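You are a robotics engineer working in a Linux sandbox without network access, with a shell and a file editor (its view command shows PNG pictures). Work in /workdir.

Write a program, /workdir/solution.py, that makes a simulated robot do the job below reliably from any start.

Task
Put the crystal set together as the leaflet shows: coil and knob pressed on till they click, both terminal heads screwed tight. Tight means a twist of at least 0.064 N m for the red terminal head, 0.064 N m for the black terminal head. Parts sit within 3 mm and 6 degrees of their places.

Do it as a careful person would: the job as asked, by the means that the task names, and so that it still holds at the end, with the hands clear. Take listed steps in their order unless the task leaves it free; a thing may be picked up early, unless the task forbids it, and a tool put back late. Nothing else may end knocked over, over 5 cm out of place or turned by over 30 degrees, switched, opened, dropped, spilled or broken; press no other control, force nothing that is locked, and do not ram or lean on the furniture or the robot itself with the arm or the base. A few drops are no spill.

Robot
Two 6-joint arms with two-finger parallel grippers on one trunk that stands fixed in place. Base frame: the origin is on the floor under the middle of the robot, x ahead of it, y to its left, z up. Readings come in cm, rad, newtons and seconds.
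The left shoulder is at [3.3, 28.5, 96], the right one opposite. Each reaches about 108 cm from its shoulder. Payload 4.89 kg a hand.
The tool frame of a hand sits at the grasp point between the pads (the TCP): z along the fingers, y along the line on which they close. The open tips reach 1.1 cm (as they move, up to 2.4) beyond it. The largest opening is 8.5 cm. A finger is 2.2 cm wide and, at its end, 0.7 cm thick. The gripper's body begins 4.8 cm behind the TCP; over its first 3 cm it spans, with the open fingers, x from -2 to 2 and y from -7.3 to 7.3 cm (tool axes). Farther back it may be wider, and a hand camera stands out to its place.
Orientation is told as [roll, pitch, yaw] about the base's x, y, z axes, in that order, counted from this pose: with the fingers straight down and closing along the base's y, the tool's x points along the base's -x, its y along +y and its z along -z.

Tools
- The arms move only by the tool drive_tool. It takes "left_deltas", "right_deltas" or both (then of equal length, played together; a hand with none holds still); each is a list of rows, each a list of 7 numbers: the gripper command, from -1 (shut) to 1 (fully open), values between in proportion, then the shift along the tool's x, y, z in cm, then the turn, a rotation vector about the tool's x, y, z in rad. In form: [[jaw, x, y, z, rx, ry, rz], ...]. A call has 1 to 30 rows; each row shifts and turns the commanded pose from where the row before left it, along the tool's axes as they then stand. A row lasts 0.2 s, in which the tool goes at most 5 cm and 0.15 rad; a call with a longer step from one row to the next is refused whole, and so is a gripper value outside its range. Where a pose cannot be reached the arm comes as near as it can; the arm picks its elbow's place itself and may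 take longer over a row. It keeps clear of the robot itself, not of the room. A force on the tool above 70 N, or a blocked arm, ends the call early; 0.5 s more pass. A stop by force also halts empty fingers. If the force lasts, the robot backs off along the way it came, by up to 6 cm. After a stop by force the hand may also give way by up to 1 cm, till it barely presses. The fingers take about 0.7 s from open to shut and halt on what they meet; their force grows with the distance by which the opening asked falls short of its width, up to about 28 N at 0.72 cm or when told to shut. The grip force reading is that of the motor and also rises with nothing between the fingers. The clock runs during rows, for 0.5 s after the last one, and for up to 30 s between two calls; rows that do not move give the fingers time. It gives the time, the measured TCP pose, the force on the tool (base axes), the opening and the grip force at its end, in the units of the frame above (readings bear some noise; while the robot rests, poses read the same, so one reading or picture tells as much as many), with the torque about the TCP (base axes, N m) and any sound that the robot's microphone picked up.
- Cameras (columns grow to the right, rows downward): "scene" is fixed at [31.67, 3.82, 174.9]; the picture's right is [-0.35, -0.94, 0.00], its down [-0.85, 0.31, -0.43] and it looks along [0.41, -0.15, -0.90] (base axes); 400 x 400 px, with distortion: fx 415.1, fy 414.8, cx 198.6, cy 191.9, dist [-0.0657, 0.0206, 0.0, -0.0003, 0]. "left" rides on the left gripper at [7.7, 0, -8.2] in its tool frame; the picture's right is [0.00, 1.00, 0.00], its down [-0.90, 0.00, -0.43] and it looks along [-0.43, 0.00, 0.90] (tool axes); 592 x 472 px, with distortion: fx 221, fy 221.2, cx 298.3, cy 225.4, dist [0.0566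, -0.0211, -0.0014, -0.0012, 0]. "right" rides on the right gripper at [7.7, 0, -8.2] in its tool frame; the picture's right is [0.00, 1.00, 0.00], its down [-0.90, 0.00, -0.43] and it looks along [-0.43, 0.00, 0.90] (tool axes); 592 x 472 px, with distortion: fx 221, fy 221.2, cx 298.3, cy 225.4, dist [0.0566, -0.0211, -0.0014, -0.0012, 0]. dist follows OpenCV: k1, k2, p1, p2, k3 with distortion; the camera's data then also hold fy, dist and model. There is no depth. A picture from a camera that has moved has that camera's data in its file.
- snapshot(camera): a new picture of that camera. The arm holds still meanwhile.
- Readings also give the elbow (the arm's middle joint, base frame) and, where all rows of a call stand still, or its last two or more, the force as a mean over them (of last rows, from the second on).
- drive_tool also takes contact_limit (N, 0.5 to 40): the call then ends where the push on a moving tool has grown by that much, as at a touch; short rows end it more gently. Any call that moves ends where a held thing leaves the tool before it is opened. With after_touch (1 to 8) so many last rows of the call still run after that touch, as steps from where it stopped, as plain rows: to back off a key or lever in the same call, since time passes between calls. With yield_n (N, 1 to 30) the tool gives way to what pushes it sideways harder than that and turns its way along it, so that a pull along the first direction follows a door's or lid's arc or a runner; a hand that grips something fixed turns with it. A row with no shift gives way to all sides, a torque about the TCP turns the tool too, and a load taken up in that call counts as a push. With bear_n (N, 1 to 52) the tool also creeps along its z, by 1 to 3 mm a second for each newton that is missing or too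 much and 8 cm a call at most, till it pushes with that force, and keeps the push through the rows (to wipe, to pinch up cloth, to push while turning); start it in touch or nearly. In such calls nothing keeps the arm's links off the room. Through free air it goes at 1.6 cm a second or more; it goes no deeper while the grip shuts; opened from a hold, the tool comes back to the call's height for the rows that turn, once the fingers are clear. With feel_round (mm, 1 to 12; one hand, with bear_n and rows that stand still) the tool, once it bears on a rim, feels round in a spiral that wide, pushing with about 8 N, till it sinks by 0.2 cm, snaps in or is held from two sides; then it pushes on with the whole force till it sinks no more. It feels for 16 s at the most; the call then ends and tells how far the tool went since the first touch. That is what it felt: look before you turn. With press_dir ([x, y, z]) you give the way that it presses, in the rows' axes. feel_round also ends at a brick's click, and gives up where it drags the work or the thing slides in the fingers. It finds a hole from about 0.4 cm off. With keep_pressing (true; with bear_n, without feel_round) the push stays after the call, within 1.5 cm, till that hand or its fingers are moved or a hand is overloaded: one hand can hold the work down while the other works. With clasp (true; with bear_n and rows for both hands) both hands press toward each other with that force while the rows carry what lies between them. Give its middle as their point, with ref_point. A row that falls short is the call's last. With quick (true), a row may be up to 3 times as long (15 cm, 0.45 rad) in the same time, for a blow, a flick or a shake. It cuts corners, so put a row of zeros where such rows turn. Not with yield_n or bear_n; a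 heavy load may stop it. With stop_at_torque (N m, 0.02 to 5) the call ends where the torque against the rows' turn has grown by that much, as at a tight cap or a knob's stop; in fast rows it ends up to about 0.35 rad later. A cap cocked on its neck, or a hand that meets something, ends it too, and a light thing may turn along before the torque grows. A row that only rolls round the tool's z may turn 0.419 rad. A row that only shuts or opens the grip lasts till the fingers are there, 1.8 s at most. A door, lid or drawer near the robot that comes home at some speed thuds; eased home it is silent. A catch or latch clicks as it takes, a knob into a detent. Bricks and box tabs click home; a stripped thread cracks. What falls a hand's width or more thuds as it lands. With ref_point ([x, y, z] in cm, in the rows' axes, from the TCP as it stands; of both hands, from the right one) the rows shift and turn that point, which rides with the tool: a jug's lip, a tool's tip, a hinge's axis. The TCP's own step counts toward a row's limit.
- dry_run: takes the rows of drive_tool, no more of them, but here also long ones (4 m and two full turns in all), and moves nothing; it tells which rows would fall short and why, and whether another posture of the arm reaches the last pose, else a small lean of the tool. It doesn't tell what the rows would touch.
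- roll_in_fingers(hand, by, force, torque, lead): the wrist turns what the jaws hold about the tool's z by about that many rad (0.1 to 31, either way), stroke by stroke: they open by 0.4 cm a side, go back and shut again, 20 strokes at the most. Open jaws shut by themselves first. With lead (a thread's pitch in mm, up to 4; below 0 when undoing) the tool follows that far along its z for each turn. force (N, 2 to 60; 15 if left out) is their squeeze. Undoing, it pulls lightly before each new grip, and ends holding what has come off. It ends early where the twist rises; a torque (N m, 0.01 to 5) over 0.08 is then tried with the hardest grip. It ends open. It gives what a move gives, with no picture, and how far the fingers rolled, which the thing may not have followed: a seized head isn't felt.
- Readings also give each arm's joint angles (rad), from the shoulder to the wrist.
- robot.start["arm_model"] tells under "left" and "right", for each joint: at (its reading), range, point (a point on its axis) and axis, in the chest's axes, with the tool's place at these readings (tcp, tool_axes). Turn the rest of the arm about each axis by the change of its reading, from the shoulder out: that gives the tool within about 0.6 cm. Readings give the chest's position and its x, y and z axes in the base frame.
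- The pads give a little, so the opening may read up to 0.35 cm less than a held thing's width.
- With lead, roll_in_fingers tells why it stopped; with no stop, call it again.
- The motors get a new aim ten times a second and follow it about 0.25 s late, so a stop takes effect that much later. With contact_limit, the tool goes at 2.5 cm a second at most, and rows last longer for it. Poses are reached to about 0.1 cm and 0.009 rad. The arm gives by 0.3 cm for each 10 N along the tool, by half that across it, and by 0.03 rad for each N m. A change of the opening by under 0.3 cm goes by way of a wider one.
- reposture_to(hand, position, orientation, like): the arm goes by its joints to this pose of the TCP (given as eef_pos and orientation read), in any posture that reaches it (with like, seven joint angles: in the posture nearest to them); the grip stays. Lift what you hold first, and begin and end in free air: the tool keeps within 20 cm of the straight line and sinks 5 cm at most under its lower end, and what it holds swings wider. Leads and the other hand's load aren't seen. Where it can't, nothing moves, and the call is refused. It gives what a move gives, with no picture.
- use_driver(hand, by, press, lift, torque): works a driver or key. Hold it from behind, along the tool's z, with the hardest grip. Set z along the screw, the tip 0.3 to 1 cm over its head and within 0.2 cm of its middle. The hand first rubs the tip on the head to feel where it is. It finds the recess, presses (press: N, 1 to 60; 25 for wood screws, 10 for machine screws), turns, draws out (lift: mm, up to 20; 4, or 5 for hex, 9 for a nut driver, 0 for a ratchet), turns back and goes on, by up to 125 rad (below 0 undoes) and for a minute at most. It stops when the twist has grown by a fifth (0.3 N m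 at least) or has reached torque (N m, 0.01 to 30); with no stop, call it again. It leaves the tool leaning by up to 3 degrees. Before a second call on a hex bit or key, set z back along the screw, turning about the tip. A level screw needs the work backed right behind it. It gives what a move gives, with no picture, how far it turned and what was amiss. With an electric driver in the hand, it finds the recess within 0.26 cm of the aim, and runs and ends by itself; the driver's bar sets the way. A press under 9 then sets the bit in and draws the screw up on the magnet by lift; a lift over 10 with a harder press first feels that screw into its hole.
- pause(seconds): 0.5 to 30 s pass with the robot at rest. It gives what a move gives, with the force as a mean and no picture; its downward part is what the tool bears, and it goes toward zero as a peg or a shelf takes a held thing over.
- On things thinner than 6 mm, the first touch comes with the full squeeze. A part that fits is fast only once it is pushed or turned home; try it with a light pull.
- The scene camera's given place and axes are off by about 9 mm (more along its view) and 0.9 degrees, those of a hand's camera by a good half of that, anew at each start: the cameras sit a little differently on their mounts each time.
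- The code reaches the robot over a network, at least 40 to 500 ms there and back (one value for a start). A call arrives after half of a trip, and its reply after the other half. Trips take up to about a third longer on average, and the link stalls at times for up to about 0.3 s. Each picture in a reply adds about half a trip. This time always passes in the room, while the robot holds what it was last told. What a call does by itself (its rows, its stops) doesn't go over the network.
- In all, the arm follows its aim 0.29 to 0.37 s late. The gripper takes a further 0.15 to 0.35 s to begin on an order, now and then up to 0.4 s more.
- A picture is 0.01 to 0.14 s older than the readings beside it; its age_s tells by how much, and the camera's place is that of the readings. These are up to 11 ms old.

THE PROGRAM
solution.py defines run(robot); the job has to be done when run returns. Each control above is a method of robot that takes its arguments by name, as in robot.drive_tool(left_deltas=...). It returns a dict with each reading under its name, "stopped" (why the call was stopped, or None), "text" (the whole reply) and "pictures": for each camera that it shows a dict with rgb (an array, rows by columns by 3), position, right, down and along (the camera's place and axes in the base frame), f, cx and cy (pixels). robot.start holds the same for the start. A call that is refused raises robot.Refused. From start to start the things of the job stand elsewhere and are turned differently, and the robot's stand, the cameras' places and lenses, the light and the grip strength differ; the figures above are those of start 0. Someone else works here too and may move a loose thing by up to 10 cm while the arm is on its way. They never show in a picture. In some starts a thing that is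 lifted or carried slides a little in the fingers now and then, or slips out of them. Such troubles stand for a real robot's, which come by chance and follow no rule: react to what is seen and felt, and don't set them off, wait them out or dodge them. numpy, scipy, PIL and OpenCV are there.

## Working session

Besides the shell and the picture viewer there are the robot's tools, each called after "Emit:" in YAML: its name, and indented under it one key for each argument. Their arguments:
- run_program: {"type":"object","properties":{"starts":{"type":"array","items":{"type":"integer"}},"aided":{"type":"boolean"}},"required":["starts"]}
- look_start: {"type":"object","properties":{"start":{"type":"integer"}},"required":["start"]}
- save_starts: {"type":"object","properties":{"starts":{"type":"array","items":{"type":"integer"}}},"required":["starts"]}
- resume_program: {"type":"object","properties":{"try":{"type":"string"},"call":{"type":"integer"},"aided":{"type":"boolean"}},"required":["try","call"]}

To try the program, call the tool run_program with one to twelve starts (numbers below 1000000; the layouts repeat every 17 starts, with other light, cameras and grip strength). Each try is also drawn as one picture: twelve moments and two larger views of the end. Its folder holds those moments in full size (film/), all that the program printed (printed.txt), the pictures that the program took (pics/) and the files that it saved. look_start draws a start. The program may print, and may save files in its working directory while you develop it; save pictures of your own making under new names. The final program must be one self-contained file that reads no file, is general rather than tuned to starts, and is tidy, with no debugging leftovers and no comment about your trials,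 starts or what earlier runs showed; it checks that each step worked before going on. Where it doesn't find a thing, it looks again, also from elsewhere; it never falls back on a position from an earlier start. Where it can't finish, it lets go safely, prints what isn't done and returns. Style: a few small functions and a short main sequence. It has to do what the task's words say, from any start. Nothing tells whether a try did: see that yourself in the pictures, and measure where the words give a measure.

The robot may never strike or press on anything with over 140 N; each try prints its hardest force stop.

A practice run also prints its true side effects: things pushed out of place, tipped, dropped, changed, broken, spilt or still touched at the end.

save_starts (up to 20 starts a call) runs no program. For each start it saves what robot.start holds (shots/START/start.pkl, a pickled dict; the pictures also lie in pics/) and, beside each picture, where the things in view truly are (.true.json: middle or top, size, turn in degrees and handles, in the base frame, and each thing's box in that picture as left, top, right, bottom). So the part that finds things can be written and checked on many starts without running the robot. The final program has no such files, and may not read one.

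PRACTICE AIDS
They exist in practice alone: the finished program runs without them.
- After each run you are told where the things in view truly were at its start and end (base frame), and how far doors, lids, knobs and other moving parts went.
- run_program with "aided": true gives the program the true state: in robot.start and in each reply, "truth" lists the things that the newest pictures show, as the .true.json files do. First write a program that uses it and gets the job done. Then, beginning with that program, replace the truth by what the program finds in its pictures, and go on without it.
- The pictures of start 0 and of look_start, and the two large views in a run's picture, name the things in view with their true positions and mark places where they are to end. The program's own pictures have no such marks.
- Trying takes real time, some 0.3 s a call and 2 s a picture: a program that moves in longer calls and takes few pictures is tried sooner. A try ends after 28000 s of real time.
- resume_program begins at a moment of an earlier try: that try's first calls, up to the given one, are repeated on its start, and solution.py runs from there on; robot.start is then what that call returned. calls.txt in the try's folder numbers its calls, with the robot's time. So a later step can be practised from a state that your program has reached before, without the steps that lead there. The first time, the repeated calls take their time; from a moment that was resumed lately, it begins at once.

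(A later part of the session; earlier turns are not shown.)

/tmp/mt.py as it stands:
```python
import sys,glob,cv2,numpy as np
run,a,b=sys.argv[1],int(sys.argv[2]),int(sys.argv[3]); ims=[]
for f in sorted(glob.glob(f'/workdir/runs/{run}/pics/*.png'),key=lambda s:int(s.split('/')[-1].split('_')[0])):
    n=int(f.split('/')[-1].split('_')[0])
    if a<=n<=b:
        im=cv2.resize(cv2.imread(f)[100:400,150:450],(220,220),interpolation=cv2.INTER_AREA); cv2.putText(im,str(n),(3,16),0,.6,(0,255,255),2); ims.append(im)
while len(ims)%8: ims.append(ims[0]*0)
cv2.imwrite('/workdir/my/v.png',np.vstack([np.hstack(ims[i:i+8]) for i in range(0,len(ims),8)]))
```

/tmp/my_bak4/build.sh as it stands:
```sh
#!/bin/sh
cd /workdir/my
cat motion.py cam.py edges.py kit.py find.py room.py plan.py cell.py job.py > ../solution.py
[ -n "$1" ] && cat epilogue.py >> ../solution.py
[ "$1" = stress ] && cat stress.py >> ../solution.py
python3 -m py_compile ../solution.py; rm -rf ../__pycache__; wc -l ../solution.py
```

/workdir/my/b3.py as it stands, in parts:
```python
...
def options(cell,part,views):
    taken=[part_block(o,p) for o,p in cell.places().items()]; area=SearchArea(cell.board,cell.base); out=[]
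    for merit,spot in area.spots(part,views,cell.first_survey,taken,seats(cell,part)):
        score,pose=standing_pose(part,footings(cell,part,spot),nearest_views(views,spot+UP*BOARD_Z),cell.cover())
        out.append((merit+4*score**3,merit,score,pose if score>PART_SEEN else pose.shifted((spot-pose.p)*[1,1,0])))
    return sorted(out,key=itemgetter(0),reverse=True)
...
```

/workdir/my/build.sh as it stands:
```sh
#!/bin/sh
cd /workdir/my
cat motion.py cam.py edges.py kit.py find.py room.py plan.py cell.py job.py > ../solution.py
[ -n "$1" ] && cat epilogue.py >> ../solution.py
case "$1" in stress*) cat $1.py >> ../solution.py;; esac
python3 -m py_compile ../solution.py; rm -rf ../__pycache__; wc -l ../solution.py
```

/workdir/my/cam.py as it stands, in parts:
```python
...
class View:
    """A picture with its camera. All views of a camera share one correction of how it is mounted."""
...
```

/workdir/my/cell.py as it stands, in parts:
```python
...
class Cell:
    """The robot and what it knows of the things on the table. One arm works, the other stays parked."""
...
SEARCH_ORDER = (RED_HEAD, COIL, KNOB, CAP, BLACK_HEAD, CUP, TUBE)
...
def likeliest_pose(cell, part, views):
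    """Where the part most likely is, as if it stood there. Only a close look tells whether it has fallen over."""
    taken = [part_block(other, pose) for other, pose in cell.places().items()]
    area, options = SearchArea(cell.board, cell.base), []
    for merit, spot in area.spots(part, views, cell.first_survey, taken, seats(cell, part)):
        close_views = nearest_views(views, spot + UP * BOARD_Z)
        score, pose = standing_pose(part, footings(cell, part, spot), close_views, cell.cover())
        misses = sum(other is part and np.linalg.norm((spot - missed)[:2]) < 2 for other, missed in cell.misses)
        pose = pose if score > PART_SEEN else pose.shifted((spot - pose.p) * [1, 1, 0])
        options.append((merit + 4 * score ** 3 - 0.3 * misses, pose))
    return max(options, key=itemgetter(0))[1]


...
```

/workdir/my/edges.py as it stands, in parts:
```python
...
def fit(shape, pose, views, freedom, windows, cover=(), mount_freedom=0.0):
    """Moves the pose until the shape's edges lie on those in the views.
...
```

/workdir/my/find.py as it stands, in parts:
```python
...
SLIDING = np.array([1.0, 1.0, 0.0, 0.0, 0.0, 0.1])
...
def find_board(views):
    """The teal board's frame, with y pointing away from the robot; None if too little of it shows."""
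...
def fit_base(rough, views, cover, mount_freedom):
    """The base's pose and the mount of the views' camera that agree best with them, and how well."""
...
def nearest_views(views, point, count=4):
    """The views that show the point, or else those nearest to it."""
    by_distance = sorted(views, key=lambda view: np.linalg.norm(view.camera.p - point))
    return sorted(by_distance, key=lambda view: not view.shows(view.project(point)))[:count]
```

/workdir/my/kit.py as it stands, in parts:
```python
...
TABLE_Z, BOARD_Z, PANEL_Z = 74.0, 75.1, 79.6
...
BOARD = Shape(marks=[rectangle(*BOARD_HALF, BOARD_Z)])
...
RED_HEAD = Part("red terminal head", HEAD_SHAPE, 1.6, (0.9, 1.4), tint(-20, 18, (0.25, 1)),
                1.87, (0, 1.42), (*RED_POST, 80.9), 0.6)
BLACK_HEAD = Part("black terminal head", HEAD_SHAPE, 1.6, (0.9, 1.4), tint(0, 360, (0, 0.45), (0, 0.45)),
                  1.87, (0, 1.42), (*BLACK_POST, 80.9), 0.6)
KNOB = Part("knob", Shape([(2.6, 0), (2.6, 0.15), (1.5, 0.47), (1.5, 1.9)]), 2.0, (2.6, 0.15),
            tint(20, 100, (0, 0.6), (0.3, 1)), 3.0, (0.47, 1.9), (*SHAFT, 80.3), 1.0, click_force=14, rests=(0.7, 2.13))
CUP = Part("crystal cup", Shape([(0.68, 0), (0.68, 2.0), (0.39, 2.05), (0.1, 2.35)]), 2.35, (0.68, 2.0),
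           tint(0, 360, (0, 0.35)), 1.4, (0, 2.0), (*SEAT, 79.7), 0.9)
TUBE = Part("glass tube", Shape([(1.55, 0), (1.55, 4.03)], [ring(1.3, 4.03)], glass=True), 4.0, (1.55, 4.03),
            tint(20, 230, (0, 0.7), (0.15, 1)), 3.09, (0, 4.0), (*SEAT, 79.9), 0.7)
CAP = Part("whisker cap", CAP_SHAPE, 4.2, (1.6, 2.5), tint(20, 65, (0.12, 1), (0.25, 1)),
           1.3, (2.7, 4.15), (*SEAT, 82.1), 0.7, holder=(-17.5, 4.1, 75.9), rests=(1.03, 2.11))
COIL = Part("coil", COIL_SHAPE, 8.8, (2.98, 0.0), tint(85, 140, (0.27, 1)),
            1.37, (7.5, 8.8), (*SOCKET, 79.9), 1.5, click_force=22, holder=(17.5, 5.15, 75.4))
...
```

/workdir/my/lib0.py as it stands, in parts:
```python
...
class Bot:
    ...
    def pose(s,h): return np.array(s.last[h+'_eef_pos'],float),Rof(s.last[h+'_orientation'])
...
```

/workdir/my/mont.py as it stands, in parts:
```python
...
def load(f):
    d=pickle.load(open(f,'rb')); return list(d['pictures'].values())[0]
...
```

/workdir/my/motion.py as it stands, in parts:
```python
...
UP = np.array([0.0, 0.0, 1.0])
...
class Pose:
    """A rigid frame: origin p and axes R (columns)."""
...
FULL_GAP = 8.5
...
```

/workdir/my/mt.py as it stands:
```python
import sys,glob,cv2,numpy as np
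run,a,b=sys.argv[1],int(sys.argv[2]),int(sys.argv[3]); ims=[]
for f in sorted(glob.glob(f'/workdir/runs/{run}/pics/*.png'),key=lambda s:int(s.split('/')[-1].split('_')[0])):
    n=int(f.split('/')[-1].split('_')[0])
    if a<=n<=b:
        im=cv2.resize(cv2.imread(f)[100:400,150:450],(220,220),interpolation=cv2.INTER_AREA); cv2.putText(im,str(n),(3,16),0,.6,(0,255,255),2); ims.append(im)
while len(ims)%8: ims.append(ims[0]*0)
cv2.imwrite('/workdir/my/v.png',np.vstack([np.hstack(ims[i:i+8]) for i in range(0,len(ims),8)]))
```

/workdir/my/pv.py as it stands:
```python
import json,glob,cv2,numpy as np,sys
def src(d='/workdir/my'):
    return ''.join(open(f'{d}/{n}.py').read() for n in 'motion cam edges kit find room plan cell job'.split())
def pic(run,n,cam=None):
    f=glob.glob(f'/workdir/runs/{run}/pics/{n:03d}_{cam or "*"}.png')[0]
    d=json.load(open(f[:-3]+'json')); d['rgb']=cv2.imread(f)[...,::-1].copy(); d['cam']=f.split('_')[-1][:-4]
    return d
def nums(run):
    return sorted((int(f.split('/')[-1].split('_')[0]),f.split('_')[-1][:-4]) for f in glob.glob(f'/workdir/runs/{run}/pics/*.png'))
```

```bash
cd /workdir/my; cat motion.py
```

```text
"""Puts the crystal set together in the leaflet's order. Lengths are in cm, angles in rad."""
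import copy
import math
import re
from collections import namedtuple
from contextlib import suppress
from dataclasses import dataclass
from functools import lru_cache
from itertools import product
from operator import itemgetter

import cv2
import numpy as np
from scipy import ndimage
from scipy.spatial.transform import Rotation

UP = np.array([0.0, 0.0, 1.0])
FINGERS_DOWN = np.diag([-1.0, 1.0, -1.0])


class Trouble(Exception):
    """A step did not work out."""


# ---------------------------------------------------------------- poses

def turn(axis, angle):
    """Rotation matrix about the x, y or z axis."""
    c, s = math.cos(angle), math.sin(angle)
    return np.array({"x": [[1, 0, 0], [0, c, -s], [0, s, c]], "y": [[c, 0, s], [0, 1, 0], [-s, 0, c]],
                     "z": [[c, -s, 0], [s, c, 0], [0, 0, 1]]}[axis], float)


def spin(vector):
    return Rotation.from_rotvec(vector).as_matrix()


def unit(v):
    return v / np.maximum(np.linalg.norm(v, axis=-1, keepdims=True), 1e-9)


def wrap(angle):
    return (angle + np.pi) % (2 * np.pi) - np.pi


def tool_axes(yaw, lean=0.0, roll=0.0):
    """Tool orientation; a positive lean points the fingers along the yaw and lowers the camera."""
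    return turn("z", yaw) @ turn("y", -lean) @ turn("x", roll) @ FINGERS_DOWN


def tool_angles(R):
    """Yaw, lean and roll of a tool orientation."""
    M = R @ FINGERS_DOWN
    return np.array([math.atan2(M[1, 0], M[0, 0]), math.asin(np.clip(M[2, 0], -1, 1)), math.atan2(M[2, 1], M[2, 2])])


class Pose:
    """A rigid frame: origin p and axes R (columns)."""

    def __init__(self, p, R=np.eye(3)):
        self.p, self.R = np.array(p, float), R

    def __matmul__(self, other):
        return Pose(self.p + self.R @ other.p, self.R @ other.R)

    def inverse(self):
        return Pose(-self.R.T @ self.p, self.R.T)

    def apply(self, points):
        return np.asarray(points, float) @ self.R.T + self.p

    def shifted(self, by):
        return Pose(self.p + by, self.R)

    def turned(self, angle):
        """The pose turned about its own z axis."""
        return Pose(self.p, self.R @ turn("z", angle))

    def step_to(self, other):
        """Shift and rotation vector to another pose, in this pose's axes."""
        return np.r_[self.R.T @ (other.p - self.p), Rotation.from_matrix(self.R.T @ other.R).as_rotvec()]

    def stepped(self, step):
        return self @ Pose(step[:3], spin(step[3:]))

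    @property
    def tilt(self):
        return math.acos(np.clip(self.R[2, 2], -1, 1))

    @property
    def yaw(self):
        return math.atan2(self.R[1, 0], self.R[0, 0])


# ---------------------------------------------------------------- the arms

SHOULDER = {"left": np.array([6.0, 42.0, 96.0]), "right": np.array([6.0, -42.0, 96.0])}
ARM_OFFSET = {"left": 13.4, "right": -13.4}
TOOL_LENGTH, WRIST_LINK, LONGEST_ARM, SHORTEST_ARM, WRIST_RANGE = 24.2, 10.0, 81.0, 24.0, 2.9
FULL_GAP = 8.5

Posture = namedtuple("Posture", "length wrist_angle sideways housings")


def posture(side, tool):
    """How the arm stands for a tool pose: stretch, angle of the last joint, sideways lean and the wrist's housings."""
    x, y, z = tool.R.T
    wrist = tool.p - TOOL_LENGTH * z - SHOULDER[side]
    heading = math.atan2(wrist[1], wrist[0]) + math.asin(ARM_OFFSET[side] / max(math.hypot(*wrist[:2]), 14.0))
    normal = np.array([-math.sin(heading), math.cos(heading), 0.0])
    link = np.array([-z[2] * normal[1], z[2] * normal[0], z[0] * normal[1] - z[1] * normal[0]])
    link /= math.sqrt(link @ link) + 1e-9
    arm = wrist + ARM_OFFSET[side] * normal - WRIST_LINK * link
    housings = SHOULDER[side] + np.array([wrist, wrist - WRIST_LINK * link, arm])
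    return Posture(math.sqrt(arm @ arm), math.atan2(-link @ y, -link @ x), abs(z @ normal), housings)


def reaches(side, tool):
    arm = posture(side, tool)
    return SHORTEST_ARM < arm.length < LONGEST_ARM and abs(arm.wrist_angle) < WRIST_RANGE and arm.sideways < 0.85


def within_reach(side, tool):
    """The same pose, drawn toward the shoulder or away from it as far as the arm's length asks."""
    inward = unit((SHOULDER[side] - tool.p) * [1, 1, 0])
    for _ in range(4):
        length = posture(side, tool).length
        excess = length - np.clip(length, SHORTEST_ARM, LONGEST_ARM)
        if abs(excess) < 0.1:
            break
        tool = tool.shifted(inward * excess)
    return tool


def line(start, end, step=4.5):
    """Evenly spaced poses that lead straight from start to end."""
    move = start.step_to(end)
    count = max(1, math.ceil(np.linalg.norm(move[:3]) / step), math.ceil(np.linalg.norm(move[3:]) / 0.14))
    return [start.stepped(move * (i + 1) / count) for i in range(count)]


def sweep(side, start, end, step=4.0):
    """Like line, but the wrist turns the way round that its joint allows and all stays within reach."""
    first = tool_angles(start.R)
    change = tool_angles(end.R) - first
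    wrist_turn = posture(side, end).wrist_angle - posture(side, start).wrist_angle
    change[0] = wrist_turn + wrap(change[0] - wrist_turn)
    count = max(1, math.ceil(np.linalg.norm(end.p - start.p) / step), math.ceil(np.linalg.norm(change) / 0.13))
    shares = np.arange(1, count + 1) / count
    poses = [within_reach(side, Pose(start.p + (end.p - start.p) * share, tool_axes(*(first + change * share))))
             for share in shares]
    return [pose for a, b in zip([start] + poses, poses) for pose in line(a, b, step + 0.5)]


class Arm:
    """One arm with its gripper. It keeps track of the commanded pose, from which all rows count."""

    def __init__(self, robot, side):
        self.robot, self.side, self.reply = robot, side, robot.start
        self.aim, self.gap_asked, self.agreeing, self.clicks = self.tool, FULL_GAP, 1, 0

    def read(self, name):
        return self.reply[f"{self.side}_{name}"]

    @property
    def tool(self):
        roll, pitch, yaw = self.read("orientation")
        return Pose(self.read("eef_pos"), tool_axes(yaw, -pitch, roll))

    @property
    def gap(self):
        return self.read("finger_gap")

    def drive(self, poses, gap=None, touching=False, **options):
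        """Plays one row for each pose. Returns whether the robot stopped early."""
        self.gap_asked = self.gap_asked if gap is None else gap
        jaw = float(np.clip(2 * self.gap_asked / FULL_GAP - 1, -1, 1))
        steps = [a.step_to(b) for a, b in zip([self.aim] + poses, poses)]
        rows = [[jaw] + [round(float(v), 5) + 0.0 for v in step] for step in steps]
        stopped = any(self.play(rows[first:first + 30], options) for first in range(0, len(rows), 30))
        self.aim = poses[-1]
        if stopped or "bear_n" in options:
            self.aim, self.agreeing = self.tool, 0
        elif not touching:
            self.correct_aim()
        return stopped

    def play(self, rows, options):
        try:
            self.reply = self.robot.drive_tool(**{f"{self.side}_deltas": rows}, **options)
        except self.robot.Refused as refusal:
            self.aim = self.tool
            raise Trouble(f"a move was refused ({refusal})") from None
        self.clicks += len(re.findall("snap|click", " ".join(re.findall("heard:.*", self.reply["text"]))))
        return bool(self.reply["stopped"])

    def correct_aim(self):
        """In free air the readings tell the commanded pose; those that agree with it are averaged."""
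        miss = self.aim.step_to(self.tool)
        self.agreeing = 1 if np.linalg.norm(miss[:3]) > 0.15 else min(self.agreeing + 1, 3)
        turned_away = np.linalg.norm(miss[3:]) > 0.015
        self.aim = self.tool if turned_away else self.aim.stepped(miss * [1, 1, 1, 0, 0, 0] / self.agreeing)

    def go(self, goal, step=4.5, still=0, **options):
        return self.drive(line(self.aim, goal, step) + [goal] * still, **options)

    def set_gap(self, gap):
        self.drive([self.aim], gap=gap, touching=True)

    def rise(self, height):
        self.go(within_reach(self.side, self.aim.shifted(UP * height)), step=1.0)

    def press(self, force, poses, **options):
        self.drive(poses, bear_n=force, press_dir=(self.aim.R.T @ -UP).tolist(), **options)

    def twist(self, point):
        """The torque on the hand about the vertical through a point, in N m."""
        return self.read("wrist_torque")[2] + np.cross(self.tool.p - point, self.read("force"))[2] / 100
```

```bash
cd /workdir; my/build.sh; awk 'length>120' solution.py; python3 - <<'E'
import json,glob
for f in sorted(glob.glob('runs/030_start349/pics/*.json')):
    n=int(f.split('/')[-1][:3])
    if 230<n<345:
        d=json.load(open(f)); print(n, [round(x) for x in d.get('position',[])],end='; ')
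E
python3 my/mt.py 030_start349 240 335
```

```text
1582 ../solution.py
235 [81, 4, 99]; 237 [78, -2, 100]; 240 [66, 24, 92]; 242 [62, 12, 94]; 244 [70, 1, 91]; 246 [64, 27, 91]; 248 [79, 20, 91]; 256 [73, -27, 100]; 258 [62, -14, 100]; 260 [50, 1, 100]; 262 [61, 18, 100]; 264 [76, -1, 100]; 267 [93, -23, 96]; 269 [73, -24, 100]; 271 [61, -10, 100]; 273 [48, 2, 100]; 275 [64, 21, 100]; 277 [75, 2, 100]; 279 [87, -18, 99]; 281 [75, -9, 95]; 283 [71, -5, 102]; 285 [75, 6, 97]; 288 [55, -12, 93]; 290 [61, -15, 93]; 292 [73, -12, 90]; 294 [53, -21, 89]; 296 [54, 3, 89]; 299 [58, -11, 92]; 303 [58, -11, 88]; 306 [50, -5, 88]; 314 [53, -3, 95]; 316 [60, -6, 94]; 319 [51, -4, 90]; 323 [51, -4, 87]; 326 [69, -6, 94]; 335 [72, -6, 99]; 337 [78, -9, 99]; 340 [63, -15, 95]; 342 [69, -19, 95]; 344 [61, -16, 90]; 
```

View /workdir/my/v.png

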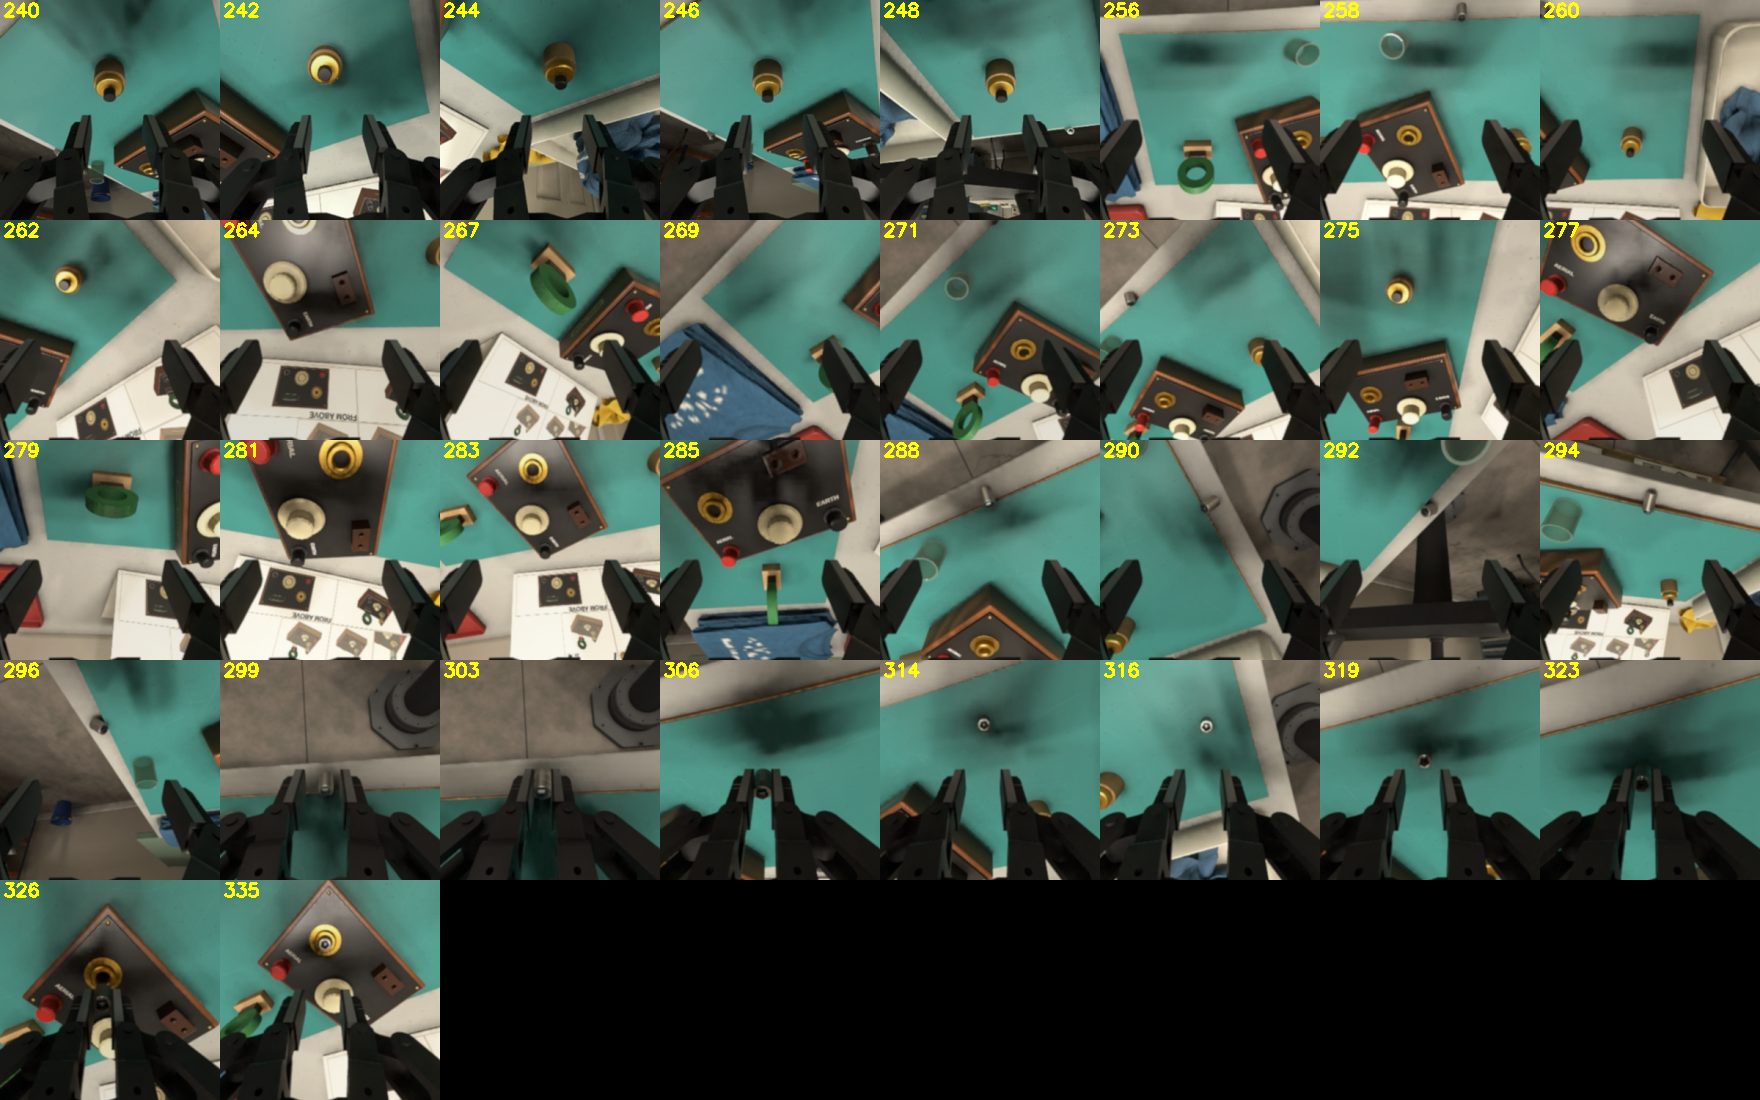

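```bash
cd /workdir/my; sed -n '/^class SearchArea/,/^def /p' find.py; cat > t44.py <<'E'
from pv import *
exec(src())
import pickle,types
from multiprocessing import Pool
cv2.setNumThreads(1)
def f(v,n=1): return np.round(v,n).tolist()
def one(case):
    run,ns,board,base,m=case
    cell=Cell.__new__(Cell); cell.__dict__.update(board=Pose(*board),base=Pose(*base),loose={},secured=set(),fitted=[],misses=[],first_survey=None,held=None)
    views=[View(pic(run,n),m,FULL_GAP) for n in ns[:6]]
    cell.board = fit(BOARD, find_board(views) or cell.board, views, SLIDING, (6, 4, 3, 2))
    for part in SEARCH_ORDER: cell.loose[part]=likeliest_pose(cell,part,views)
    print(run[-3:],*[f'{p.name.split()[0][:5]} {f(cell.loose[p].p)}' for p in (CUP,TUBE,CAP,COIL,KNOB,RED_HEAD,BLACK_HEAD)],flush=True)
Pool().map(one,[c for c in pickle.load(open('surveys.pkl','rb')) if any(a in c[0] for a in sys.argv[1:])])
E
python3 t44.py 349
```

```text
class SearchArea:
    """Points on and round the board, seen from above, and what is known of each."""

    def __init__(self, board, base):
        local = grid(np.arange(-35, 35, CELL), np.arange(-25, 22, CELL), 0)
        self.base, self.points = base, board.apply(local)
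        on_top = [beyond(base, BASE_HALF, self.points) < 0, beyond(board, BOARD_HALF, self.points) < 0]
        self.floor = np.select(on_top, [PANEL_Z, BOARD_Z], TABLE_Z)
        self.chance = (1.6 - 0.15 * (abs(local[..., :2]) - BOARD_HALF + [2.5, 0]).clip(0).sum(-1)).clip(0, 1)

    def likeness(self, part, views):
        """How much each point looks like the part standing there."""
        radius, height = part.rim[0], part.rim[1] + part.shape.frame.p[2]

        def measure(picture):
            share = cv2.blur(part.colour(picture).astype(np.float32), (int(1.4 * radius / CELL),) * 2)
            return 2 * share if part is COIL else share * roundness(picture, radius)

        heat = 0.0
        for floor, weight in ((PANEL_Z, 0.5), (BOARD_Z, 1.0), (TABLE_Z, 1.0)):
            foot = part.holder[2] if part.holder and floor == BOARD_Z else floor
            heat = heat + weight * (self.floor == floor) * mean_over(views, self.points + UP * (foot + height), measure)
        return cv2.GaussianBlur(heat, (0, 0), 1)

    def novelty(self, part, views, earlier):
        """How plainly each point shows something, best in the part's colour, that the earlier survey did not."""
        points = self.points + UP * (self.floor + 0.8)[..., None]
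        with_base = beyond(self.base, BASE_HALF, points)[..., None] < 2
        earlier_points = np.where(with_base, (earlier.base @ self.base.inverse()).apply(points), points)
        total, count = 0.0, 0
        for now, then in zip(views, earlier.views):
            pixels, earlier_pixels = now.project(points), then.project(earlier_points)
            picture, seen = now.colours(pixels), now.shows(pixels) & then.shows(earlier_pixels)
            backgrounds = cv2.blur(picture, (101, 1)), cv2.medianBlur(picture.astype(np.uint8), 61).astype(np.float32)
            change = np.min([contrast(picture, other) for other in (then.colours(earlier_pixels), *backgrounds)], 0)
            total = total + seen * change ** 2 / (change ** 2 + 0.2 ** 2) * (0.5 + 0.5 * part.colour(picture))
            count = count + seen
        return total / np.maximum(count, 2)

    def spots(self, part, views, earlier, taken, seats):
        """The likeliest spots for the part outside the blocks that are taken, and the seats, each with its merit."""
        flat = self.points.reshape(-1, 3)
        free = distances(flat, taken).min(1).reshape(self.floor.shape) > 0.3 if taken else True
        heat = self.likeness(part, views)
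        if earlier:
            heat += 1.2 * cv2.GaussianBlur(self.novelty(part, views, earlier) * free, (0, 0), 0.5 * part.rim[0] / CELL)
        heat *= self.chance
        peaks = np.flatnonzero((heat == ndimage.maximum_filter(heat, 15)) & free)
        at_seats = [np.linalg.norm(flat - seat.p, axis=1).argmin() for seat in seats]
        return [(heat.flat[i], flat[i]) for i in [*peaks[np.argsort(-heat.flat[peaks])][:7], *at_seats]]


def contrast(one, other):
349 cryst [59.6, -9.7, 76.0] glass [67.9, -13.9, 75.1] whisk [67.0, 12.7, 75.9] coil [91.8, -12.0, 75.4] knob [74.0, -22.2, 75.1] red [51.6, 0.4, 75.1] black [95.4, -5.5, 75.1]
```

```bash
cd /workdir/my; cat > t45.py <<'E'
from pv import *
s=src().replace("""0.3 * misses, pose))
""","""0.3 * misses, pose)); DBG.append((round(options[-1][0],2),round(merit,2),round(score,2),f(pose.p)))
""")
exec(s)
import pickle,types
from multiprocessing import Pool
cv2.setNumThreads(1); DBG=[]
def f(v,n=1): return np.round(v,n).tolist()
def one(case):
    run,ns,board,base,m=case; out=[]
    cell=Cell.__new__(Cell); cell.__dict__.update(board=Pose(*board),base=Pose(*base),loose={},secured=set(),fitted=[],misses=[],first_survey=None,held=None)
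    m=np.zeros(6); V=[View(pic(run,n),m,FULL_GAP) for n in ns]; views=V[:6]
    _,cell.base,m[:]=fit_base(cell.base,V[6:]+list(nearest_views(views,cell.base.p+UP*PANEL_Z,2)),(),1.0)
    cell.board = fit(BOARD, find_board(views) or cell.board, views, SLIDING, (6, 4, 3, 2))
    for part in SEARCH_ORDER:
        DBG.clear(); cell.loose[part]=likeliest_pose(cell,part,views); o=sorted(DBG)[::-1]
        o=[o[0]]+[x for x in o if np.hypot(x[3][0]-o[0][3][0],x[3][1]-o[0][3][1])>3]
        out.append(f'{part.name[:3]} {o[0][0]:.2f}/{o[1][0]:.2f}')
        if o[0][0]-o[1][0]<.3: out.append(str([[float(a) for a in x[:3]]+x[3] for x in o[:2]]))
    print(run[-3:],*out,flush=True)
Pool().map(one,[c for c in pickle.load(open('surveys.pkl','rb')) if any(a in c[0] for a in sys.argv[1:])])
E
export OMP_NUM_THREADS=1 OPENBLAS_NUM_THREADS=1; time python3 t45.py 0
```

```text
308 red 2.09/0.29 coi 2.55/0.09 kno 1.79/0.34 whi 1.35/0.34 bla 1.44/0.34 cry 2.14/0.46 gla 1.43/0.51
244 red 2.00/0.40 coi 2.72/0.16 kno 2.11/0.34 whi 1.29/0.58 bla 2.29/0.46 cry 2.45/0.65 gla 2.46/0.56
251 red 2.10/0.22 coi 2.92/0.06 kno 2.41/0.30 whi 1.31/0.37 bla 1.97/0.41 cry 2.44/0.39 gla 2.10/0.50
310 red 2.82/0.22 coi 2.92/0.13 kno 2.94/0.34 whi 1.45/0.31 bla 2.01/0.48 cry 2.50/0.50 gla 2.44/0.52
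239 red 1.98/0.36 coi 2.22/0.04 kno 2.18/0.32 whi 1.40/0.51 bla 1.76/0.43 cry 2.62/0.52 gla 2.22/0.74
256 red 1.77/0.31 coi 2.24/0.11 kno 2.27/0.34 whi 1.07/0.44 bla 1.47/0.45 cry 1.94/0.45 gla 1.60/0.53
261 red 1.59/0.22 coi 2.33/0.05 kno 1.98/0.33 whi 1.18/0.50 bla 1.86/0.44 cry 1.88/0.54 gla 1.80/0.56
341 red 2.56/0.34 coi 2.99/0.15 kno 2.93/0.36 whi 1.54/0.44 bla 2.63/0.48 cry 2.86/0.50 gla 2.28/0.55
263 red 2.29/0.28 coi 3.42/0.16 kno 2.39/0.35 whi 1.52/0.41 bla 2.58/0.50 cry 2.75/0.48 gla 2.09/0.54
343 red 2.09/0.29 coi 3.02/0.22 kno 2.10/0.36 whi 1.37/0.52 bla 2.20/0.47 cry 2.21/0.50 gla 2.23/0.52
340 red 2.70/0.17 coi 3.06/0.07 kno 2.54/0.39 whi 1.72/0.43 bla 2.22/0.49 cry 2.42/0.54 gla 1.54/0.59
344 red 2.64/0.23 coi 2.73/0.07 kno 2.81/0.34 whi 1.82/0.32 bla 2.64/0.50 cry 2.63/1.01 gla 2.34/0.54
345 red 2.04/0.30 coi 2.52/0.07 kno 2.36/0.36 whi 1.45/0.46 bla 0.96/0.43 cry 2.37/0.57 gla 2.11/0.67
350 red 2.66/0.21 coi 2.95/0.06 kno 0.54/0.29 [[0.54, 0.44, 0.3, 31.0, -42.3, 74.0], [0.29, 0.19, 0.29, 53.1, -27.9, 75.1]] whi 1.78/0.37 bla 2.94/0.41 cry 2.93/0.89 gla 2.49/0.45
347 red 2.19/0.21 coi 2.74/0.16 kno 2.44/0.34 whi 1.73/0.48 bla 1.84/0.48 cry 2.21/0.53 gla 2.15/0.55
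352 red 2.21/0.26 coi 3.42/0.06 kno 2.64/0.33 whi 1.55/0.39 bla 2.25/0.41 cry 2.34/0.81 gla 2.38/0.55
349 red 2.46/0.20 coi 2.31/0.11 kno 1.80/0.34 whi 1.33/0.40 bla 1.32/0.41 cry 0.89/0.69 [[0.89, 0.34, 0.51, 67.5, 13.9, 77.1], [0.69, 0.63, 0.25, 59.6, -9.8, 76.0]] gla 1.93/0.50
353 red 1.66/0.27 coi 2.11/0.06 kno 1.92/0.29 whi 1.07/0.30 bla 1.68/0.45 cry 1.96/0.69 gla 1.71/0.65
354 red 2.22/0.27 coi 2.78/0.13 kno 1.86/0.32 whi 1.44/0.35 bla 2.83/0.61 cry 2.86/0.60 gla 2.12/0.51
355 red 2.17/0.32 coi 3.27/0.41 kno 0.70/0.39 whi 1.75/0.53 bla 2.69/0.35 cry 2.51/0.72 gla 1.67/0.53
real	3m49.107s
user	6m52.832s
sys	0m3.131s
```

```bash
cd /workdir; my/build.sh; awk 'length>120' solution.py; grep -n "open(\|pickle\|DEV\|truth" solution.py; mkdir -p my/bak6; cp my/{motion,cam,edges,kit,find,room,plan,cell,job}.py solution.py my/bak6/; md5sum solution.py
```

```text
1582 ../solution.py
073f07754e6e01b575637d54bd642266  solution.py
```

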